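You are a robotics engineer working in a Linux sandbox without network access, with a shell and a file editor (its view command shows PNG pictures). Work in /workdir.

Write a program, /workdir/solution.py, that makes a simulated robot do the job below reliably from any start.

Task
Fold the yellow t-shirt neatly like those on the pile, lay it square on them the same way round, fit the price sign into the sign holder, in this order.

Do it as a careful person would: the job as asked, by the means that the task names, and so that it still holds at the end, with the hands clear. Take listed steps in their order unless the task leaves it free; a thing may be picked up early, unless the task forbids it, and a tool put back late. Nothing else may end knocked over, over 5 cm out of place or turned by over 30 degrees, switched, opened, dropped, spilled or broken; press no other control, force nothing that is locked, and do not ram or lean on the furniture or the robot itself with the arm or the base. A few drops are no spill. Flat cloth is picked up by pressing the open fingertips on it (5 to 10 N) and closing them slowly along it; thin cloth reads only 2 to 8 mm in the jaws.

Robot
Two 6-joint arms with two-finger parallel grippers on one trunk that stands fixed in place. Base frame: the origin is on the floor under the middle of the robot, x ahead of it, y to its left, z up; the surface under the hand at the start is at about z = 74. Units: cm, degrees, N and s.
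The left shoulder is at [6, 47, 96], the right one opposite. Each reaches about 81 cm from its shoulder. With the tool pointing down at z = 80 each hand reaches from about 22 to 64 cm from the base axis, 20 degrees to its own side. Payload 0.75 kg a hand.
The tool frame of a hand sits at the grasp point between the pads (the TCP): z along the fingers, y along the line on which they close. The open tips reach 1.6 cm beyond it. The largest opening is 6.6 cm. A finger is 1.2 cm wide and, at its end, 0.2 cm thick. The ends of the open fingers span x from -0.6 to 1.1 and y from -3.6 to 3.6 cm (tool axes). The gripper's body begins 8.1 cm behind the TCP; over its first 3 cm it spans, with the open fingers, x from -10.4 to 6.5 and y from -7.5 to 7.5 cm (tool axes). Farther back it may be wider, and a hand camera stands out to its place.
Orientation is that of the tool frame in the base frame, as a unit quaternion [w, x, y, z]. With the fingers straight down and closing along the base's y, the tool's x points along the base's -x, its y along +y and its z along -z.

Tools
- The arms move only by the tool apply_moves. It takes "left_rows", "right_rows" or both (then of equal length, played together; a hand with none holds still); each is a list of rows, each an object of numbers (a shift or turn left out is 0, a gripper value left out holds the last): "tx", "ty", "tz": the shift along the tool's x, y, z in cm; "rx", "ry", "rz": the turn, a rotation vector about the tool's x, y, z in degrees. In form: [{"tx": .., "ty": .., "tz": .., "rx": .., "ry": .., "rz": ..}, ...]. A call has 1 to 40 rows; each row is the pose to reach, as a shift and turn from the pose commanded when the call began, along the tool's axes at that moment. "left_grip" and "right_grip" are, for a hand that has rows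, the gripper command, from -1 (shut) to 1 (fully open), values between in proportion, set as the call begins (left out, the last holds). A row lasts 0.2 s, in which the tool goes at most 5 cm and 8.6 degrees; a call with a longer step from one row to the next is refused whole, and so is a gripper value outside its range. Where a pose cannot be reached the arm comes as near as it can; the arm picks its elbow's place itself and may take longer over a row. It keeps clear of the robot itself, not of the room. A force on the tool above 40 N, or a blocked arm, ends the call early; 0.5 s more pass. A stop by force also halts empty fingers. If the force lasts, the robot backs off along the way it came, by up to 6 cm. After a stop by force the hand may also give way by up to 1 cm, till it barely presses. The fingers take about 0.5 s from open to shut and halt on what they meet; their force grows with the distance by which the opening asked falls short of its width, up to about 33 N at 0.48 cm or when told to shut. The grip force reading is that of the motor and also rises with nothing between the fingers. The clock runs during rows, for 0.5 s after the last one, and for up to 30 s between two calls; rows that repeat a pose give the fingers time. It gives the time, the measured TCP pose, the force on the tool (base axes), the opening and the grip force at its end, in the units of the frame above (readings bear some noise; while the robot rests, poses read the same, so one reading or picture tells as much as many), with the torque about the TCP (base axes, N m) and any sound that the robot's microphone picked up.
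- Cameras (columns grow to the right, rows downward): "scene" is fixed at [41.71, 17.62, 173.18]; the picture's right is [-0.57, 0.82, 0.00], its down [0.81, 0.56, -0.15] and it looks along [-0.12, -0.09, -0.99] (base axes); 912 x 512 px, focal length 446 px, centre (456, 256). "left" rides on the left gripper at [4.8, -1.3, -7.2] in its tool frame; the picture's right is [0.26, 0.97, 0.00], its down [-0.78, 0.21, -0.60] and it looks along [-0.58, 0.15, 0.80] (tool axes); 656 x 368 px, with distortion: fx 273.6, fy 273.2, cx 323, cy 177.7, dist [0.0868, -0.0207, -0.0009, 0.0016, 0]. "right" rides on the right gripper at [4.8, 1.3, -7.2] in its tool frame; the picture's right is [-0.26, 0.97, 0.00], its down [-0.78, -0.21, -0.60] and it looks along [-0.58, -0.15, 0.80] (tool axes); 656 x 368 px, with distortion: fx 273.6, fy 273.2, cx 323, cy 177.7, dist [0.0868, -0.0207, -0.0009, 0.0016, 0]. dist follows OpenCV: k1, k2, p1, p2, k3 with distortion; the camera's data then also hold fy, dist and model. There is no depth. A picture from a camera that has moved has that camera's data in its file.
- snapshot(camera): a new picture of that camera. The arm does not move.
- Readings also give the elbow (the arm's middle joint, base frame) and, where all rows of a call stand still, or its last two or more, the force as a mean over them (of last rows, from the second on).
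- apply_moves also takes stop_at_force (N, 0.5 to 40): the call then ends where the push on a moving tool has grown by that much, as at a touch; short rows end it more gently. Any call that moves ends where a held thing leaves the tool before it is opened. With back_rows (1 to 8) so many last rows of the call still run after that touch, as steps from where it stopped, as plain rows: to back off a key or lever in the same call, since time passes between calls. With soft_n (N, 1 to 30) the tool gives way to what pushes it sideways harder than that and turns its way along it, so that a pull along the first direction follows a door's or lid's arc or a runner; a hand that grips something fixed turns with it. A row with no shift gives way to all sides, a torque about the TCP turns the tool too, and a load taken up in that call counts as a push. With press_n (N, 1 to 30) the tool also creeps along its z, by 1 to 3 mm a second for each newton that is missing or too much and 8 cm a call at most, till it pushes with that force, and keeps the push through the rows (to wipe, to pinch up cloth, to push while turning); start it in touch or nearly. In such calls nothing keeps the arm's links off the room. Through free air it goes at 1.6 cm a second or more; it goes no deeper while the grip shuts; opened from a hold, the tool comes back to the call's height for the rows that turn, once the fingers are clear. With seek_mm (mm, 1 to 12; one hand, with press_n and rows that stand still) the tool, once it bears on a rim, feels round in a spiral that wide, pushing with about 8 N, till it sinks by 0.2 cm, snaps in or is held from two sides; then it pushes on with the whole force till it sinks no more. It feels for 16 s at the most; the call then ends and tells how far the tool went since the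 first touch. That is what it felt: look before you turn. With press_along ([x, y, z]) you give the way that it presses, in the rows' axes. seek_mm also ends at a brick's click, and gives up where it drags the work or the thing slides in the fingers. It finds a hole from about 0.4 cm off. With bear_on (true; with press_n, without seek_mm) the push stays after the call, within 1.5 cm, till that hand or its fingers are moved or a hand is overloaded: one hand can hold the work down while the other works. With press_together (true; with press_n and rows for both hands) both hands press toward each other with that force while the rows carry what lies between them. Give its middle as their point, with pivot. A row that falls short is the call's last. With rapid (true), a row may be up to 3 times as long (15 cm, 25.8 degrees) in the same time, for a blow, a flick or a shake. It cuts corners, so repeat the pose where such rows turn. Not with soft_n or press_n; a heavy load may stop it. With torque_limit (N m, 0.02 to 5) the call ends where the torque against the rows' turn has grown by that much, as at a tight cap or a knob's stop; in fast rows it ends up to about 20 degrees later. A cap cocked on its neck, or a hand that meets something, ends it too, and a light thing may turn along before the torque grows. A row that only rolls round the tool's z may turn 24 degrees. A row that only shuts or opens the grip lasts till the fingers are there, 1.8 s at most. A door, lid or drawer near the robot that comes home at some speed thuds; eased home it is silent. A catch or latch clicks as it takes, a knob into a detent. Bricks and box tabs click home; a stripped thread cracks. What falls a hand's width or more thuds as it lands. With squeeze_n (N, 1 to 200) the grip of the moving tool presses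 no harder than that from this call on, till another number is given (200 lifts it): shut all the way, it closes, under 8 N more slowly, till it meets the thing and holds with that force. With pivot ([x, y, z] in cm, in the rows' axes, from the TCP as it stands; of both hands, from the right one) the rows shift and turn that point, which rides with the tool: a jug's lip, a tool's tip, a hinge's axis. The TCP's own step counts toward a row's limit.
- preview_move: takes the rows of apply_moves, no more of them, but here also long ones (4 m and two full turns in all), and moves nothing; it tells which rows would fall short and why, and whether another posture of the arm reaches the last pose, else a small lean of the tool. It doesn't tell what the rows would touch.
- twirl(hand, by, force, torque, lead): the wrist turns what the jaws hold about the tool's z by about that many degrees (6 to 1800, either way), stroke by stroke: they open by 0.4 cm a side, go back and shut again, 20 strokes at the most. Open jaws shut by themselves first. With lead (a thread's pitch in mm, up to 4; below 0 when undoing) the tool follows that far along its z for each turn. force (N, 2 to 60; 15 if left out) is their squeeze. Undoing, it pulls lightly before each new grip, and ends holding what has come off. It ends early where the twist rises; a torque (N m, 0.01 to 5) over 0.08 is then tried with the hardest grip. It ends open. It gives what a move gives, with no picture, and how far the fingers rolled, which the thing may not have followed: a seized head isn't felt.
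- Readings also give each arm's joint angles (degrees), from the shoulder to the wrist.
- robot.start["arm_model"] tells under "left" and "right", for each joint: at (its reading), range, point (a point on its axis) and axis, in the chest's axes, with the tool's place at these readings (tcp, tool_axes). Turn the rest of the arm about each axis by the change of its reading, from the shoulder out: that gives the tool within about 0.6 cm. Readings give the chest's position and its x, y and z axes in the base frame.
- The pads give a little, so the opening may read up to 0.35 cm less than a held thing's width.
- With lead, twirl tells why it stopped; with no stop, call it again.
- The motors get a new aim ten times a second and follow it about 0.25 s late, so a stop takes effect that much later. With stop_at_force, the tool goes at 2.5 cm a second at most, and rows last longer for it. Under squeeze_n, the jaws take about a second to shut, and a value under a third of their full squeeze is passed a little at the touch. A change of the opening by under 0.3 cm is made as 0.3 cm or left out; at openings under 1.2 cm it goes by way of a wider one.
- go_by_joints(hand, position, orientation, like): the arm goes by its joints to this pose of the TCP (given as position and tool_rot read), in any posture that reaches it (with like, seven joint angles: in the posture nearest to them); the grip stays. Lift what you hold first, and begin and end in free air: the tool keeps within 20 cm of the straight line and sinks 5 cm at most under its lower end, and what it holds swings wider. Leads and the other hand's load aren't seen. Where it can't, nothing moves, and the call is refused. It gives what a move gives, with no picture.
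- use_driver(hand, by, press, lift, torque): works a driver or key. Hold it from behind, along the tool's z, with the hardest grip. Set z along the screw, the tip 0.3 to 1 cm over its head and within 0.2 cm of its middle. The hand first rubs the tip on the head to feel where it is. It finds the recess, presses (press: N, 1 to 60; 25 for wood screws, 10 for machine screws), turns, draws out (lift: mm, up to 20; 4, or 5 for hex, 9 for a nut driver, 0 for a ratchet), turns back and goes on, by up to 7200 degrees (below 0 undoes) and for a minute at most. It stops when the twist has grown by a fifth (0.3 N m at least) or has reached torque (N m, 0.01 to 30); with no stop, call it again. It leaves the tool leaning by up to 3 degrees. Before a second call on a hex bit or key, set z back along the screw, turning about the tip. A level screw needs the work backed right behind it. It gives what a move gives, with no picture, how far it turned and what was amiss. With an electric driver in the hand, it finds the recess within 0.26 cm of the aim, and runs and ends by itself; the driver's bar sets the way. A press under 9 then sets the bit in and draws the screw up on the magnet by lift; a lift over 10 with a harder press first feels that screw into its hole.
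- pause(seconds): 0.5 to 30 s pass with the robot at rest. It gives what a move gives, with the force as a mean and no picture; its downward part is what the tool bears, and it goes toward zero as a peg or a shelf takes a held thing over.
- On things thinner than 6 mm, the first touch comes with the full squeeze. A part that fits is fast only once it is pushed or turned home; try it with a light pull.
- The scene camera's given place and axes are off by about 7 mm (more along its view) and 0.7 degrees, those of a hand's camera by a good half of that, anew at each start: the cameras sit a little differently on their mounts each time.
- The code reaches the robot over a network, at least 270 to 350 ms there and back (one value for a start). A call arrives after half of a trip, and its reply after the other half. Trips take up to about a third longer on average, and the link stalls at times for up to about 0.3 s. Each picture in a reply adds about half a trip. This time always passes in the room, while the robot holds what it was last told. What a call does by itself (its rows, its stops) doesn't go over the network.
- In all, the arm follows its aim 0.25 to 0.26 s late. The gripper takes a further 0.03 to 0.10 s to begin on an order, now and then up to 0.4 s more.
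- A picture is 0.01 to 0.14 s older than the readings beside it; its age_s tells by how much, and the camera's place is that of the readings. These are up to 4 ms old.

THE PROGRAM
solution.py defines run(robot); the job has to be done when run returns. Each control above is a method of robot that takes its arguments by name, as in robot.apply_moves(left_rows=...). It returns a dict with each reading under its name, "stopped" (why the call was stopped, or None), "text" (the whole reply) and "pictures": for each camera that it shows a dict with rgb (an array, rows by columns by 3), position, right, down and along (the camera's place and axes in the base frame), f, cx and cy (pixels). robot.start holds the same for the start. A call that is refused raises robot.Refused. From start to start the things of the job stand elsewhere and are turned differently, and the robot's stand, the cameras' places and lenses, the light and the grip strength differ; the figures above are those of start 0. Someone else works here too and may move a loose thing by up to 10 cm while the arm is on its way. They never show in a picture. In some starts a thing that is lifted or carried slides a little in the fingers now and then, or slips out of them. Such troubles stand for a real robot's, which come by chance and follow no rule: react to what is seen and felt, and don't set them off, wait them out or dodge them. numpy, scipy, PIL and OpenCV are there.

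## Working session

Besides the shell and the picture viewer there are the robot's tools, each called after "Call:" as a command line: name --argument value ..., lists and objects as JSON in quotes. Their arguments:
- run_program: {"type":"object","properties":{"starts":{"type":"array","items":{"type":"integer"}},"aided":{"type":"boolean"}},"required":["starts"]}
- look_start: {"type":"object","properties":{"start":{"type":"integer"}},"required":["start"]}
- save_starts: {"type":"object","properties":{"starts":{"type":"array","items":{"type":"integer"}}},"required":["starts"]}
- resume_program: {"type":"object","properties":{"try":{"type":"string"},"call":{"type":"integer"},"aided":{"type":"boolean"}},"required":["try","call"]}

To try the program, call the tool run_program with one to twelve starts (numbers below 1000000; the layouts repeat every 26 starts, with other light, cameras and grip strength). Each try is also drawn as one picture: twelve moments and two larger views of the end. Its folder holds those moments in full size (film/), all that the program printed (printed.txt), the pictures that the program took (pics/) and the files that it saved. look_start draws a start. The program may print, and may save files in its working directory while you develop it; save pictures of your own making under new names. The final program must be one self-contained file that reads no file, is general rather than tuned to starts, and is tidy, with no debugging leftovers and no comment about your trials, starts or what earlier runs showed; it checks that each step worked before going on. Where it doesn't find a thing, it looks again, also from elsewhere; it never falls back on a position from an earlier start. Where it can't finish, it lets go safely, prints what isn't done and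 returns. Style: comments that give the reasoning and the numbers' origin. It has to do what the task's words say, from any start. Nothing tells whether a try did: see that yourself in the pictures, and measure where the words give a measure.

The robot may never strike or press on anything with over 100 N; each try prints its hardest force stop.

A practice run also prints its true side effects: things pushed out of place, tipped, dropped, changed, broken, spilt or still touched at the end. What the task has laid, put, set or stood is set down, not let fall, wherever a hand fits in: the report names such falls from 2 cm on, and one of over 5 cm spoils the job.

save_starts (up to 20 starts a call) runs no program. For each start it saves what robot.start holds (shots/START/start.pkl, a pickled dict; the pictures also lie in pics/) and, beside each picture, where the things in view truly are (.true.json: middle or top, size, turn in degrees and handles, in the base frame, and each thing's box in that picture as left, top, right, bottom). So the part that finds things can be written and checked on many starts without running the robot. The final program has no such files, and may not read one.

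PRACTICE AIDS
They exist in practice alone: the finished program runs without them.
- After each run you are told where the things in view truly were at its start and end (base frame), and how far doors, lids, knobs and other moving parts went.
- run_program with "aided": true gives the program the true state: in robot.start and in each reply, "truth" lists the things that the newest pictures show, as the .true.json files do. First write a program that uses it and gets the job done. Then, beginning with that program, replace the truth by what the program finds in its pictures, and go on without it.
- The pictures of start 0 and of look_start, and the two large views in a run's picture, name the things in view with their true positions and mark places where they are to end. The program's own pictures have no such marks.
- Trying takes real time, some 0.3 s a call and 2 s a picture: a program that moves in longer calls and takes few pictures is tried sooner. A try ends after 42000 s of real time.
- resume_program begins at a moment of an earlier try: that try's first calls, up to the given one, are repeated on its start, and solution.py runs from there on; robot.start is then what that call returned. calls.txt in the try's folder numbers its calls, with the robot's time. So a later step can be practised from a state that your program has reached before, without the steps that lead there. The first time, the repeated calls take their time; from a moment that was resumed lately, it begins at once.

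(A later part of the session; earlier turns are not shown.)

```bash
cd /workdir; ls; ls dev src; cat src/p1.py src/p2.py
```

```text
dev
pics
runs
shots
solution.py
src
start0
view
dev:
chain.py
clr.py
colors.py
cover.py
e1.py
e10.py
e11.py
e12.py
e13.py
e14.py
e15.py
e2.py
e3.py
e4.py
e5.py
e6.py
e7.py
e8.py
e9.py
fitclear.py
geo.py
heaps.py
lay.py
lib0.py
lib1.py
lib2.py
mock.py
mont.py
plan.py
plantest.py
reach.py
rows.py
shift.py
shift2.py
shift3.py
show.py
tops.py
v1.py
v10.py
v11.py
v2.py
v3.py
v4.py
v5.py
v6.py
v7.py
v8.py
v9.py

src:
dev.py
p1.py
p2.py
p3.py
"""Fold the yellow t-shirt, lay it on the pile, then fit the price sign into its holder.

Units are cm, degrees and N, in the base frame. A "heading" is an angle about the vertical,
0 being straight ahead.
"""
import cv2
import numpy as np
from scipy import ndimage
from scipy.optimize import least_squares, minimize
from scipy.spatial.transform import Rotation as Rot

TABLE = 74.0
HANDS = ("left", "right")
SHOULDER = {"left": np.array([6.0, 47.0, 96.0]), "right": np.array([6.0, -47.0, 96.0])}
UP = np.array([0.0, 0.0, 1.0])
TIP = 1.6                       # the fingertips' reach beyond the TCP

# Sizes of the things, as measured on them.
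PILE_LONG, PILE_WIDE, PILE_TOP = 22.9, 18.9, 78.2
BODY_WIDE = 31.0                # the shirt from side seam to side seam
SIGN_WIDE, SIGN_THICK, SIGN_HIGH = 5.0, 1.2, 5.0
HOLDER_LONG, HOLDER_WIDE, HOLDER_TOP = 8.1, 4.3, 76.0
SLOT_LONG, SLOT_WIDE, SLOT_FLOOR = 5.3, 1.5, 74.6


class Trouble(Exception):
    """A step did not work; the message says what was seen or felt."""


# ---------------------------------------------------------------- geometry

def vec(*values):
    return np.array(values, float)


def at(point, z):
    """The point moved to height z."""
    return vec(point[0], point[1], z)


def unit(v):
    return v / np.linalg.norm(v)


def way(heading):
    return vec(np.cos(np.radians(heading)), np.sin(np.radians(heading)), 0)


def heading_of(v):
    return np.degrees(np.arctan2(v[1], v[0]))


def wrap(angle):
    return (angle + 180) % 360 - 180


def nearest_turn(angle, target, period=180):
    """The angle, plus whole periods, that is nearest to the target."""
    return angle + period * round((target - angle) / period)


def ramp(x, zero, one):
    return np.clip((x - zero) / (one - zero), 0, 1)


class Place:
    """A point on the table with a heading: the frame in which a flat thing is described."""

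    def __init__(self, origin, heading):
        self.origin, self.heading = at(origin, 0), float(heading)
        self.ahead, self.left = way(heading), way(heading + 90)

    def __call__(self, ahead, left=0.0, z=0.0):
        return self.origin + self.ahead * ahead + self.left * left + UP * z

    def to_base(self, points):
        return self.origin + points @ np.array([self.ahead, self.left, UP])

    def to_own(self, points):
        return (points - self.origin) @ np.array([self.ahead, self.left, UP]).T

    def outside(self, points, long, wide):
        """How far points lie outside a rectangle about the origin; negative within it."""
        own = np.abs(self.to_own(points))
        return np.maximum(own[..., 0] - long / 2, own[..., 1] - wide / 2)


# ---------------------------------------------------------------- arms

UPPER_ARM, FOREARM, HAND = 30.59, 30.0, 20.0      # from the robot's arm model


def aim(heading, tilt=0.0):
    """The tool pointing down, then tipped toward the heading; its jaws close level, across it."""
    z = way(heading) * np.sin(np.radians(tilt)) - UP * np.cos(np.radians(tilt))
    y = way(heading + 90)
    return Rot.from_matrix(np.stack([np.cross(y, z), y, z], 1))


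def bearing(hand, point):
    return heading_of(point - SHOULDER[hand])


def distance(hand, points):
    return np.linalg.norm((points - SHOULDER[hand])[..., :2], axis=-1)


def reach(z, tilt=None):
    """How far from its shoulder a hand gets at height z, with that tilt or else with the best.

    The shoulder's stop leaves the elbow 30.23 out and at z = 100.65 at the lowest.
    """
    if tilt is None:
        return 30.23 + np.sqrt(np.maximum((FOREARM + HAND) ** 2 - (z - 100.65) ** 2, 0))
    t = np.radians(tilt)
    return 30.23 + HAND * np.sin(t) + np.sqrt(np.maximum(FOREARM ** 2 - (z + HAND * np.cos(t) - 100.65) ** 2, 0))


def forearm(hand, point, turn):
    """For a pose of the tool: the reach to spare (cm) and the direction of the forearm."""
    wrist = point - HAND * turn.apply(UP) - SHOULDER[hand]
    out, span = np.hypot(*wrist[:2]), np.linalg.norm(wrist)
    rise = np.arctan2(wrist[2], out)
    straight = UPPER_ARM + FOREARM
    spare = straight - span if rise > np.radians(8.75) else FOREARM - np.hypot(out - 30.23, wrist[2] - 4.65)
    span = min(span, straight - 0.01)
    rise += np.arccos((UPPER_ARM ** 2 + span ** 2 - FOREARM ** 2) / (2 * UPPER_ARM * span))
    return spare, unit(wrist - UPPER_ARM * (unit(at(wrist, 0)) * np.cos(rise) + UP * np.sin(rise)))


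def posture(hand, point, turn):
    """The reach to spare (cm) and the bend of the wrist (degrees, below 0 if bent upward)."""
    spare, direction = forearm(hand, point, turn)
    along = turn.apply(UP)
    bend = np.degrees(np.arccos(np.clip(direction @ along, -1, 1)))
    return spare, np.copysign(bend, np.cross(direction, along) @ way(bearing(hand, point) + 90))


def swung(pose, pivot, axis, angle):
    turn = Rot.from_rotvec(axis * angle, degrees=True)
    return pivot + turn.apply(pose[0] - pivot), turn * pose[1]


def rolled(hand, pose, angle):
    """The pose after a turn of the forearm about its length."""
    return swung(pose, pose[0] - HAND * pose[1].apply(UP), forearm(hand, *pose)[1], angle)


def true_pose(hand, read, errors):
    """Where a tool is that is read at a pose, given the errors (waist, forearm, x, y) of its arm."""
    point, turn = swung(rolled(hand, read, errors[1]), SHOULDER[hand], UP, errors[0])
    return point + at(errors[2:], 0), turn


def read_pose(hand, true, errors):
    return rolled(hand, swung((true[0] - at(errors[2:], 0), true[1]), SHOULDER[hand], UP, -errors[0]), -errors[1])


def leaned(hand, point, turn, spare=1.2, least=0.0):
    """The pose, with the tool tipped away from the shoulder just enough to reach the point."""
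    axis, options = way(bearing(hand, point) - 90), []
    for lean in np.arange(least, 125, 1.5):
        option = Rot.from_rotvec(axis * lean, degrees=True) * turn
        room, bend = posture(hand, point, option)
        if bend < 114:                            # the wrist's stop is at 126
            if room >= spare:
                return point, option
            options.append((room, lean, option))
    return point, max(options)[2]


def radial(hand, point, least=0.0, twist=0.0):
    """The easiest pose at a point: the tool in the arm's own plane, twisted about its length."""
    return leaned(hand, point, aim(bearing(hand, point) + twist), least=least)


def between(hand, a, b, share):
    """A pose on the way from a to b. Lean and twist are blended as seen from the arm's plane,
    for a nearly straight wrist that has to lean sideways makes the forearm roll over."""
    def parts(point, turn):
        own = Rot.from_euler("z", -bearing(hand, point), degrees=True) * turn * aim(0).inv()
        x, y, z = own.apply(UP)
        lean = vec(-y, x, 0) * np.arccos(np.clip(z, -1, 1)) / max(np.hypot(x, y), 1e-9)
        return lean + UP * (Rot.from_rotvec(lean).inv() * own).as_rotvec()[2]

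    point = a[0] + (b[0] - a[0]) * share
    mixed = parts(*a) * (1 - share) + parts(*b) * share
    return point, (Rot.from_euler("z", bearing(hand, point), degrees=True) * Rot.from_rotvec(at(mixed, 0))
                   * Rot.from_rotvec(UP * mixed[2]) * aim(0))


class Arms:
    """Moves the hands through poses (point, rotation) given in the base frame."""

    def __init__(self, robot):
        self.robot, self.reply = robot, robot.start
        self.errors = {hand: np.zeros(4) for hand in HANDS}
        self.aimed = {hand: self.pose(hand) for hand in HANDS}

    def reading(self, hand):
        w, x, y, z = self.reply[hand + "_tool_rot"]
        return np.array(self.reply[hand + "_position"], float), Rot.from_quat([x, y, z, w])

    def pose(self, hand):
        return true_pose(hand, self.reading(hand), self.errors[hand])

    def told(self, hand, pose):
        return read_pose(hand, pose, self.errors[hand])

    def set_errors(self, hand, errors):
        self.aimed[hand] = true_pose(hand, self.told(hand, self.aimed[hand]), errors)
        self.errors[hand] = errors

    def lag(self, hand):
        """Where the hand is, less where it is told to be: the soft joints trail and sag."""
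        return self.pose(hand)[0] - self.aimed[hand][0]

    def opening(self, hand):
        return self.reply[hand + "_opening"]

    def play(self, rows, jaws=None, **options):
        """One row for each pose, jaws being openings in cm. True if all rows ran to their end."""
        for first in range(0, len(next(iter(rows.values()))), 40):
            call = {hand + "_grip": float(np.clip(width / 3.3 - 1, -1, 1)) for hand, width in (jaws or {}).items()}
            for hand, poses in rows.items():
                origin, axes = self.told(hand, self.aimed[hand])
                steps = [[*axes.inv().apply(point - origin), *(axes.inv() * turn).as_rotvec(degrees=True)]
                         for point, turn in (self.told(hand, pose) for pose in poses[first:first + 40])]
                call[hand + "_rows"] = [dict(zip(("tx", "ty", "tz", "rx", "ry", "rz"), np.round(step, 3).tolist()))
                                        for step in steps]
            self.reply = self.robot.apply_moves(**call, **options)
            cut = bool(self.reply["stopped"]) or "out of reach" in self.reply["text"]
            for hand, poses in rows.items():
                self.aimed[hand] = poses[first:first + 40][-1]
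            self.note(rows)  #DEV
            for hand in rows:
                if cut or "press_n" in options:
                    self.aimed[hand] = self.pose(hand)
            if cut:
                return False
        return True

    def cut_up(self, routes, step, keep_in_reach):
        rows = {hand: [] for hand in routes}
        last = dict(self.aimed)
        for goals in zip(*routes.values()):
            goals = dict(zip(routes, goals))
            # A row may turn by 8.6 degrees at most.
            count = max(max(np.linalg.norm(point - last[hand][0]) / step,
                            np.degrees((last[hand][1].inv() * turn).magnitude()) / 7.5)
                        for hand, (point, turn) in goals.items())
            count = max(1, int(np.ceil(count - 1e-6)))
            for hand, goal in goals.items():
                for i in range(1, count):
                    pose = between(hand, last[hand], goal, i / count)
                    short = keep_in_reach and posture(hand, *pose)[0] < 0.8
                    rows[hand].append(leaned(hand, *pose, spare=0.8) if short else pose)
                rows[hand].append(goal)
            last.update(goals)
        return rows

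    def move(self, routes, jaws=None, step=4.5, hold=0, **options):
        """Take each hand along its list of poses, in rows of that step, then hold for some rows."""
        rows = self.cut_up(self.cut_up(routes, step, True), step, False)
        return self.play({hand: poses + poses[-1:] * hold for hand, poses in rows.items()}, jaws, **options)

    def go(self, hand, *poses, jaws=None, **options):
        return self.move({hand: poses}, None if jaws is None else {hand: jaws}, **options)

    def set_jaws(self, jaws, **options):
        return self.play({hand: [self.aimed[hand]] for hand in jaws}, jaws, **options)

    def pressing(self, hand, force):
        """The options for a call that presses straight down."""
        return {"press_n": force, "press_along": self.aimed[hand][1].inv().apply(-UP).tolist()}

    def jump(self, hand, pose, bend=90):
        """Go by the joints, elbow up and forearm unrolled; this also frees a locked, straight arm."""
        point, turn = self.told(hand, pose)
        x, y, z, w = turn.as_quat().tolist()
        waist = bearing(hand, pose[0]) * (1 if hand == "right" else -1)
        self.reply = self.robot.go_by_joints(hand=hand, position=point.tolist(), orientation=[w, x, y, z],
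                                             like=[float(waist), 0, 0, 90, 0, bend, 0])
        self.aimed[hand] = self.pose(hand) if self.reply["stopped"] else pose
        self.note([hand])  #DEV

    def park(self, hands=HANDS):
        """Lift the hands and swing them out to the sides, out of the scene camera's view."""
        lifts = {hand: [leaned(hand, at(self.aimed[hand][0], max(self.aimed[hand][0][2], 96)), self.aimed[hand][1])]
                 for hand in hands if self.pose(hand)[0][2] < 95}
        if lifts:
            self.move(lifts)
        for hand in hands:
            self.jump(hand, radial(hand, SHOULDER[hand] + way(30 if hand == "left" else -30) * 30 + UP * 14))

    def approach(self, hand, pose):
        """Come from the parking place to a pose well above the table."""
        self.jump(hand, pose, posture(hand, *pose)[1])
```

```bash
cd /workdir; cat src/p3.py src/dev.py
```

```text
# ---------------------------------------------------------------- pictures

class Camera:
    """The camera of a picture, shifted and turned from where the picture says it is."""

    def __init__(self, picture, shift=np.zeros(3), turn=Rot.identity()):
        self.position = np.array(picture["position"], float) + shift
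        self.axes = turn.apply([picture["right"], picture["down"], picture["along"]])
        self.focal = vec(picture["f"], picture.get("fy", picture["f"]))
        self.centre = vec(picture["cx"], picture["cy"])
        self.dist = picture.get("dist")

    def project(self, points):
        own = (points - self.position) @ self.axes.T
        xy = own[..., :2] / np.maximum(own[..., 2:], 1e-3)
        if self.dist is not None:
            k1, k2, p1, p2, k3 = self.dist
            x, y = xy[..., 0], xy[..., 1]
            r2 = np.minimum(x * x + y * y, 3.0)       # the model folds back beyond the picture
            radial = 1 + k1 * r2 + k2 * r2 ** 2 + k3 * r2 ** 3
            xy = np.stack([x * radial + 2 * p1 * x * y + p2 * (r2 + 2 * x * x),
                           y * radial + p1 * (r2 + 2 * y * y) + 2 * p2 * x * y], -1)
        return xy * self.focal + self.centre


class View(Camera):
    """A picture, sorted into the colours of the job."""

    def __init__(self, picture, shift=np.zeros(3), turn=Rot.identity()):
        super().__init__(picture, shift, turn)
        # Colour ratios are taken relative to the green table's, which cancels the camera's
        # colour cast and most of the shadows.
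        rgb = cv2.GaussianBlur(picture["rgb"].astype(np.float32), (0, 0), 0.7)
        r, g, b = np.moveaxis(np.log(rgb + 4), -1, 0)
        ratios = np.stack([r - g, b - g, g], -1)
        greenish = (r - g < -0.1) & (b - g < -0.05) & (rgb[..., 1] > 50)
        table_colour = np.median(ratios[greenish], axis=0) if greenish.mean() > 0.02 else vec(-0.19, -0.25, 4.8)
        red, blue, light = np.moveaxis(ratios - table_colour, -1, 0).astype(np.float32)
        # Clusters as (red, blue): table (0, 0), cloth (0.4, -0.4), holder (0.7, -0.05), sign and
        # robot (0.3, 0.2), the print's mountain (0.1, 0.6) and sun (1.05, -0.15).
        neutral = ramp(blue + 0.5 * red, 0.08, 0.26) * ramp(red, 0.60, 0.45) * ramp(blue - red, 0.45, 0.30)
        self.maps = {
            "table": ramp(red, 0.26, 0.10) * ramp(red, -0.26, -0.16) * ramp(blue, 0.20, 0.10),
            "cloth": ramp(red, 0.12, 0.30) * ramp(blue + 1.3 * np.maximum(red - 0.42, 0), -0.05, -0.25),
            "holder": ramp(red, 0.25, 0.55) * ramp(blue, -0.32, -0.20) * ramp(light, -0.15, -0.35),
            "grey": neutral * ramp(light, 0.25, 0.05),
            "sign": np.maximum(neutral, ramp(light, -0.55, -0.85) * ramp(red, 0.50, 0.35) * ramp(blue, -0.2, -0.1)),
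            "mountain": ramp(blue, 0.35, 0.50) * ramp(light, -1.0, -0.8),
            "sun": ramp(red, 0.75, 0.90) * ramp(light, -0.65, -0.50),
            "light": light,
        }

    def sample(self, colour, points):
        """How much the picture shows of a colour at these points; NaN where they are out of view."""
        uv = self.project(points)
        return ndimage.map_coordinates(self.maps[colour], [uv[..., 1], uv[..., 0]], order=1, cval=np.nan)

    def sees(self, points):
        return ~np.isnan(self.sample("table", points))


class Chart:
    """A grid over the ground that the arms can reach, to see pictures as from straight above."""
    STEP = 0.25
    POINTS = np.stack(np.meshgrid(np.arange(15, 95, STEP), np.arange(-50, 75, STEP), 0.0, indexing="ij"), -1)[:, :, 0]

    @classmethod
    def of(cls, view, colour, z):
        return view.sample(colour, cls.POINTS + UP * z)

    @classmethod
    def cells(cls, points):
        cells = np.round((points - cls.POINTS[0, 0])[..., :2] / cls.STEP).astype(np.int32)
        return np.clip(cells, 0, np.array(cls.POINTS.shape[:2], np.int32) - 1)

    @classmethod
    def blobs(cls, mask, least):
        """The connected parts of at least that area (cm2), each as its points, largest first."""
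        labels, count = ndimage.label(mask)
        sizes = np.bincount(labels.ravel(), minlength=count + 1) * cls.STEP ** 2
        return [cls.POINTS[labels == k] for k in np.argsort(-sizes) if k and sizes[k] >= least]


class Outline:
    """The edge of an upright prism, to be matched against the edge of a colour in a picture.

    corners run counter-clockwise in the thing's own frame. A side that faces the camera ends in
    the picture at the thing's foot, any other at its top.
    """

    def __init__(self, colour, corners, foot, top, closed=True, spacing=0.5):
        corners = np.array(corners, float)
        points, normals = [], []
        for a, b in list(zip(corners, np.roll(corners, -1, 0)))[:None if closed else -1]:
            count = max(1, round(np.linalg.norm(b - a) / spacing))
            points += [[*(a + (b - a) * (i + 0.5) / count), 0] for i in range(count)]
            normals += [unit(vec(b[1] - a[1], a[0] - b[0], 0))] * count
        self.colour, self.foot, self.top = colour, foot, top
        self.corners, self.points, self.normals = np.pad(corners, ((0, 0), (0, 1))), np.array(points), np.array(normals)

    def edge(self, view, place):
        """Points along the edge as the camera sees it, and the outward directions there."""
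        points = place.to_base(self.points)
        normals = place.to_base(self.normals) - place.origin
        points[:, 2] = np.where(np.sum((view.position - points) * normals, -1) > 0, self.foot, self.top)
        return points, normals

    def contrast(self, view, place, band):
        """Per edge point, the colour's share just inside minus just outside; NaN if unseen."""
        points, normals = self.edge(view, place)
        steps = np.array([-1, -0.6, -0.2, 0.2, 0.6, 1])[:, None, None] * band
        shares = view.sample(self.colour, points + normals * steps)
        return shares[:3].mean(0) - shares[3:].mean(0)

    def match(self, view, place, band):
        """The share of the edge that is in view, and its mean contrast there."""
        contrast = self.contrast(view, place, band)
        seen = ~np.isnan(contrast)
        return seen.mean(), contrast[seen].mean() if seen.any() else 0.0


class Block(Outline):
    """The outline of a small box, whose upright edges are a large part of what is seen."""

    def edge(self, view, place):
        rays = np.vstack([place.to_base(self.corners + UP * z) for z in (self.foot, self.top)]) - view.position
        level = view.position + rays * (self.top - view.position[2]) / rays[:, 2:]
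        hull = level[cv2.convexHull(level[:, :2].astype(np.float32), returnPoints=False).ravel()]
        sides = np.roll(hull, -1, 0) - hull
        lengths = np.linalg.norm(sides, axis=1)
        along = (np.arange(len(self.points)) + 0.5) / len(self.points) * lengths.sum()
        side = np.searchsorted(np.cumsum(lengths), along)
        ahead = sides[side] / lengths[side, None]
        return hull[side] + ahead * (along - (np.cumsum(lengths) - lengths)[side])[:, None], np.cross(ahead, UP)


def descend(cost, start, steps):
    start = np.array(start, float)
    simplex = np.vstack([start, start + np.diag(steps)])
    return minimize(cost, start, method="Nelder-Mead",
                    options={"initial_simplex": simplex, "xatol": 0.01, "fatol": 0.01})


def fit(view, outlines, guesses, bands):
    """The place, near one of the guesses, where the outlines match best; bands narrow in turn."""
    def cost(x, band):
        return -sum(np.nansum(outline.contrast(view, Place(x, x[2]), band)) for outline in outlines)

    size = np.linalg.norm(outlines[0].points, axis=1).mean()
    found = sorted(([*guess.origin[:2], guess.heading] for guess in guesses), key=lambda x: cost(x, bands[0]))[:4]
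    for band in bands:
        fits = [descend(lambda x: cost(x, band), x, [band, band, np.degrees(band / size)]) for x in found]
        found = [min(fits, key=lambda result: result.fun).x]
    return Place(found[0], found[0][2])


def box(long, wide):
    return [(-long / 2, -wide / 2), (long / 2, -wide / 2), (long / 2, wide / 2), (-long / 2, wide / 2)]


def mirrored(right_half):
    return right_half + [(ahead, -left) for ahead, left in right_half[::-1]]


def print_outlines(neck, z):
    """The sun and the blue mountain on the chest, for a shirt with its neck points that far ahead."""
    sun = [(neck - 12 + 1.5 * np.cos(a), -2.35 + 1.5 * np.sin(a)) for a in np.arange(12) * np.pi / 6]
    mountain = [(neck - 17.2, 0.3), (neck - 15.3, -0.6), (neck - 13, 1.0), (neck - 13, 2.4), (neck - 17.2, 5.2)]
    return [Outline("sun", sun, z, z), Outline("mountain", mountain, z, z)]


# A folded shirt from above, about the middle of its box, collar ahead.
FOLDED = mirrored([(-11, -4), (-10.3, -8.4), (0, -8.9), (8.8, -9), (9.6, -6.9), (11, -5.1), (9.9, -2)])
PILE_LOOK = [Outline("cloth", FOLDED, TABLE + 1, PILE_TOP - 0.3), *print_outlines(11, PILE_TOP)]
HOLDER_LOOK = [Block("holder", box(HOLDER_LONG, HOLDER_WIDE), TABLE + 0.5, HOLDER_TOP, spacing=0.25)]
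SIGN_LOOK = [Block("sign", box(SIGN_WIDE, SIGN_THICK), TABLE, TABLE + SIGN_HIGH, spacing=0.2)]
FALLEN_SIGN_LOOK = [Block("sign", box(SIGN_WIDE, SIGN_HIGH), TABLE, TABLE + SIGN_THICK, spacing=0.3)]


def fingertip_offset(view, empty, tip, along):
    """Where a picture shows the shut fingers' tip, less where it is read; None if it is hidden.

    The fingers are the grey wedge that the picture without hands doesn't show.
    """
    ray = tip - view.position
    place = Place(tip, heading_of(along - ray * along[2] / ray[2]))
    steps = np.arange(-6, 6, 0.1)
    own = np.stack(np.meshgrid(steps, steps, tip[2], indexing="ij"), -1)[:, :, 0]
    points = place.to_base(own)
    labels, count = ndimage.label(ndimage.binary_opening(view.sample("grey", points) - empty.sample("grey", points) > 0.4))
    if not count:
        return None
    wedge = own[labels == np.bincount(labels.ravel())[1:].argmax() + 1]
    back = wedge[:, 0].max() - wedge[:, 0]
    end = wedge[back < 0.25].mean(0)
    # The wedge widens by 0.9 cm for each cm; the gripper's body, if it hides the tip, is blunt.
    widths = [np.ptp(wedge[back < depth, 1]) for depth in (0.55, 1.55)]
    if widths[0] > 1.3 or not 0.8 < widths[1] < 3 or not view.sees(place(end[0] + 1, end[1], tip[2])[None])[0]:
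        return None
    return place(end[0] + 0.3, end[1]) - place.origin


def fit_errors(picture, sightings):
    """The errors of the scene camera (shift, turn) and of both arms, from sightings of fingertips.

    A sighting is (hand, pose as read, the tip's pixel). An arm's waist and forearm are read
    wrongly by angles that cancel at the tip when the tool points down, 64 cm from the waist's
    axis and 20 cm from the forearm's; with a straight wrist the tip is up to 3 cm off.
    """
    def misfit(x):
        camera = Camera(picture, x[:3], Rot.from_rotvec(x[3:6], degrees=True))
        errors = dict(zip(HANDS, x[6:].reshape(2, 4)))
        terms = [x[:6] / vec(0.6, 0.6, 1.0, 0.6, 0.6, 0.6)]
        for waist, roll, dx, dy in errors.values():
            terms.append([waist / 1.3, (roll + 3.2 * waist) / 0.6, dx / 0.3, dy / 0.3])
        for hand, read, pixel in sightings:
            point, turn = true_pose(hand, read, errors[hand])
            tip = point + TIP * turn.apply(UP)
            off = (camera.project(tip) - pixel) / camera.focal * (camera.position - tip)[2] / 0.15
            terms.append(off / (1 + off @ off / 9) ** 0.25)       # a stray sighting counts less
        return np.concatenate(terms)

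    x = least_squares(misfit, np.zeros(14)).x
    return (x[:3], Rot.from_rotvec(x[3:6], degrees=True)), dict(zip(HANDS, x[6:].reshape(2, 4)))


# ---------------------------------------------------------------- finding things

def table_top(view):
    """The part of the chart that shows the table or things on it."""
    green = Chart.blobs(Chart.of(view, "table", TABLE) > 0.5, 30)
    mask = np.zeros(Chart.POINTS.shape[:2], np.uint8)
    if green:
        cells = Chart.cells(np.vstack([part for part in green if len(part) > len(green[0]) / 8]))
        cv2.fillConvexPoly(mask, cv2.convexHull(cells[:, ::-1].copy()), 1)
    return mask > 0


def best_small_thing(view, looks, blobs, band):
    """Fit each look to each blob. Gives the place and look that stand out best, or None."""
    found = []
    for blob in blobs:
        for look in looks:
            place = fit(view, look, [Place(blob.mean(0), heading) for heading in range(0, 180, 15)], (2 * band, band))
            seen, contrast = look[0].match(view, place, band)
            points, normals = look[0].edge(view, place)
            if seen > 0.7 and contrast > 0.5:
                found.append((contrast + 0.3 * np.nanmean(view.sample("table", points + normals)), place, look))
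    return max(found, key=lambda option: option[0])[1:] if found else None


def find_holder(view):
    brown = ndimage.binary_opening(Chart.of(view, "holder", HOLDER_TOP) > 0.5) & table_top(view)
    blobs = [blob for blob in Chart.blobs(brown, 8) if len(blob) * Chart.STEP ** 2 < 70]
    found = best_small_thing(view, [HOLDER_LOOK], blobs, 0.4)
    return found and Place(found[0].origin, nearest_turn(found[0].heading, 90))


def find_sign(view, holder):
    """The sign's place and whether it stands; None if it isn't seen."""
    dark = (Chart.of(view, "sign", TABLE + 2.5) > 0.5) & ndimage.binary_erosion(table_top(view), iterations=2)
    dark &= holder.outside(Chart.POINTS, HOLDER_LONG, HOLDER_WIDE) > 0
    blobs = [blob for blob in Chart.blobs(ndimage.binary_opening(dark), 2.5) if len(blob) * Chart.STEP ** 2 < 45]
    found = best_small_thing(view, [SIGN_LOOK, FALLEN_SIGN_LOOK], blobs, 0.35)
    return found and (found[0], found[1] is SIGN_LOOK)


def find_pile(view, near=None):
    """The pile's place, collar ahead: anywhere, or within 12 cm of where it was."""
    cloth = ndimage.binary_fill_holes(Chart.of(view, "cloth", PILE_TOP) > 0.5)
    spots = Chart.POINTS[::8, ::8][ndimage.binary_dilation(cloth, iterations=16)[::8, ::8]]
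    headings = range(-180, 180, 12) if near is None else near.heading + np.arange(-36, 37, 12)
    suns = [blob.mean(0) for blob in Chart.blobs(Chart.of(view, "sun", PILE_TOP) > 0.5, 2) if len(blob) < 300]
    guesses = [Place(sun + way(heading) + 2.35 * way(heading + 90), heading) for sun in suns for heading in headings]
    guesses += [Place(spot, heading) for spot in spots for heading in headings if abs(wrap(heading)) < 50]
    guesses = [guess for guess in guesses if near is None or np.linalg.norm(guess.origin - near.origin) < 12]
    if not guesses:
        return None
    place = fit(view, PILE_LOOK, guesses, (2, 1, 0.5))
    seen, contrast = PILE_LOOK[0].match(view, place, 1)
    return place if seen > 0.3 and contrast > 0.4 else None

import time, pickle, sys
_F=open('log.txt','w'); _T0=time.time(); _N=[0]
def log(*a): print(*[np.round(x,2) if isinstance(x,(np.ndarray,float)) else x for x in a],file=_F,flush=True)
Place.__repr__=lambda s:'(%.1f %.1f h%.1f)'%(s.origin[0],s.origin[1],s.heading)
def _note(s,hands):
    L=s.reply; f=sys._getframe(1)
    while isinstance(f.f_locals.get('self'),Arms) and f.f_code.co_name not in('park',): f=f.f_back
    extra=[l[:150] for l in L['text'].split('\n') if l and not l.startswith(('clock','left_','right_','chest','stops so far')) and 'joints allow' not in l]
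    log(f"[{_N[0]} {f.f_code.co_name} t={L['clock']} w={time.time()-_T0:.0f}]",' | '.join(f"{h[0]} {np.round(L[h+'_position'],1)} e{np.round(s.lag(h),1)} F{np.round(L[h+'_ft_force']).astype(int)} o{L[h+'_opening']} g{L[h+'_grip_force']} q{np.round(L[h+'_joint angles'][3:]).astype(int)}" for h in hands),extra or '')
Arms.note=_note
_play=Arms.play
def play(self,rows,*a,**k):
    for h,p in rows.items():
        m=min(posture(h,*q)[0] for q in p)
        if m<0: log('   REACH',_N[0]+1,h,round(m,1))
    return _play(self,rows,*a,**k)
Arms.play=play
TRUTH={}
class Spy:
    def __init__(s,r): s.r=r; s.start=r.start; s.Refused=r.Refused; s.keep(r.start); s.saved=[]; s.last=r.start
    def keep(s,res):
        T={}
        for t in res.get('truth') or []: T.setdefault(t['name'],[]).append(t)
        TRUTH.update(T); return T
    def __getattr__(s,k):
        def f(**a):
            res=getattr(s.r,k)(**a); _N[0]+=1
            if 'left_position' in res: s.last=res
            if k=='snapshot':
                T=s.keep(res); s.saved.append({'n':_N[0],'camera':a['camera'],'truth':T,**{q:v for q,v in s.last.items() if q not in('pictures','truth','text')}}); pickle.dump(s.saved,open('snaps.pkl','wb'))
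                log('  snap',_N[0],a['camera'],*([('own',t['own_corners'],t['neck'],t['top_z']) for t in T.get('yellow t-shirt',[])] if a['camera']=='scene' else [(t['centre'],t['yaw'],t['tilt']) for t in T.get('price sign',[])]),*[(t['centre'][:2],t['yaw']+90) for t in T.get('folded yellow t-shirt',[])])
            return res
        return f
def run(robot):
    try: main(Spy(robot))
    except Exception as e:
        import traceback; log(traceback.format_exc()); print('EXC',repr(e)[:200])
```

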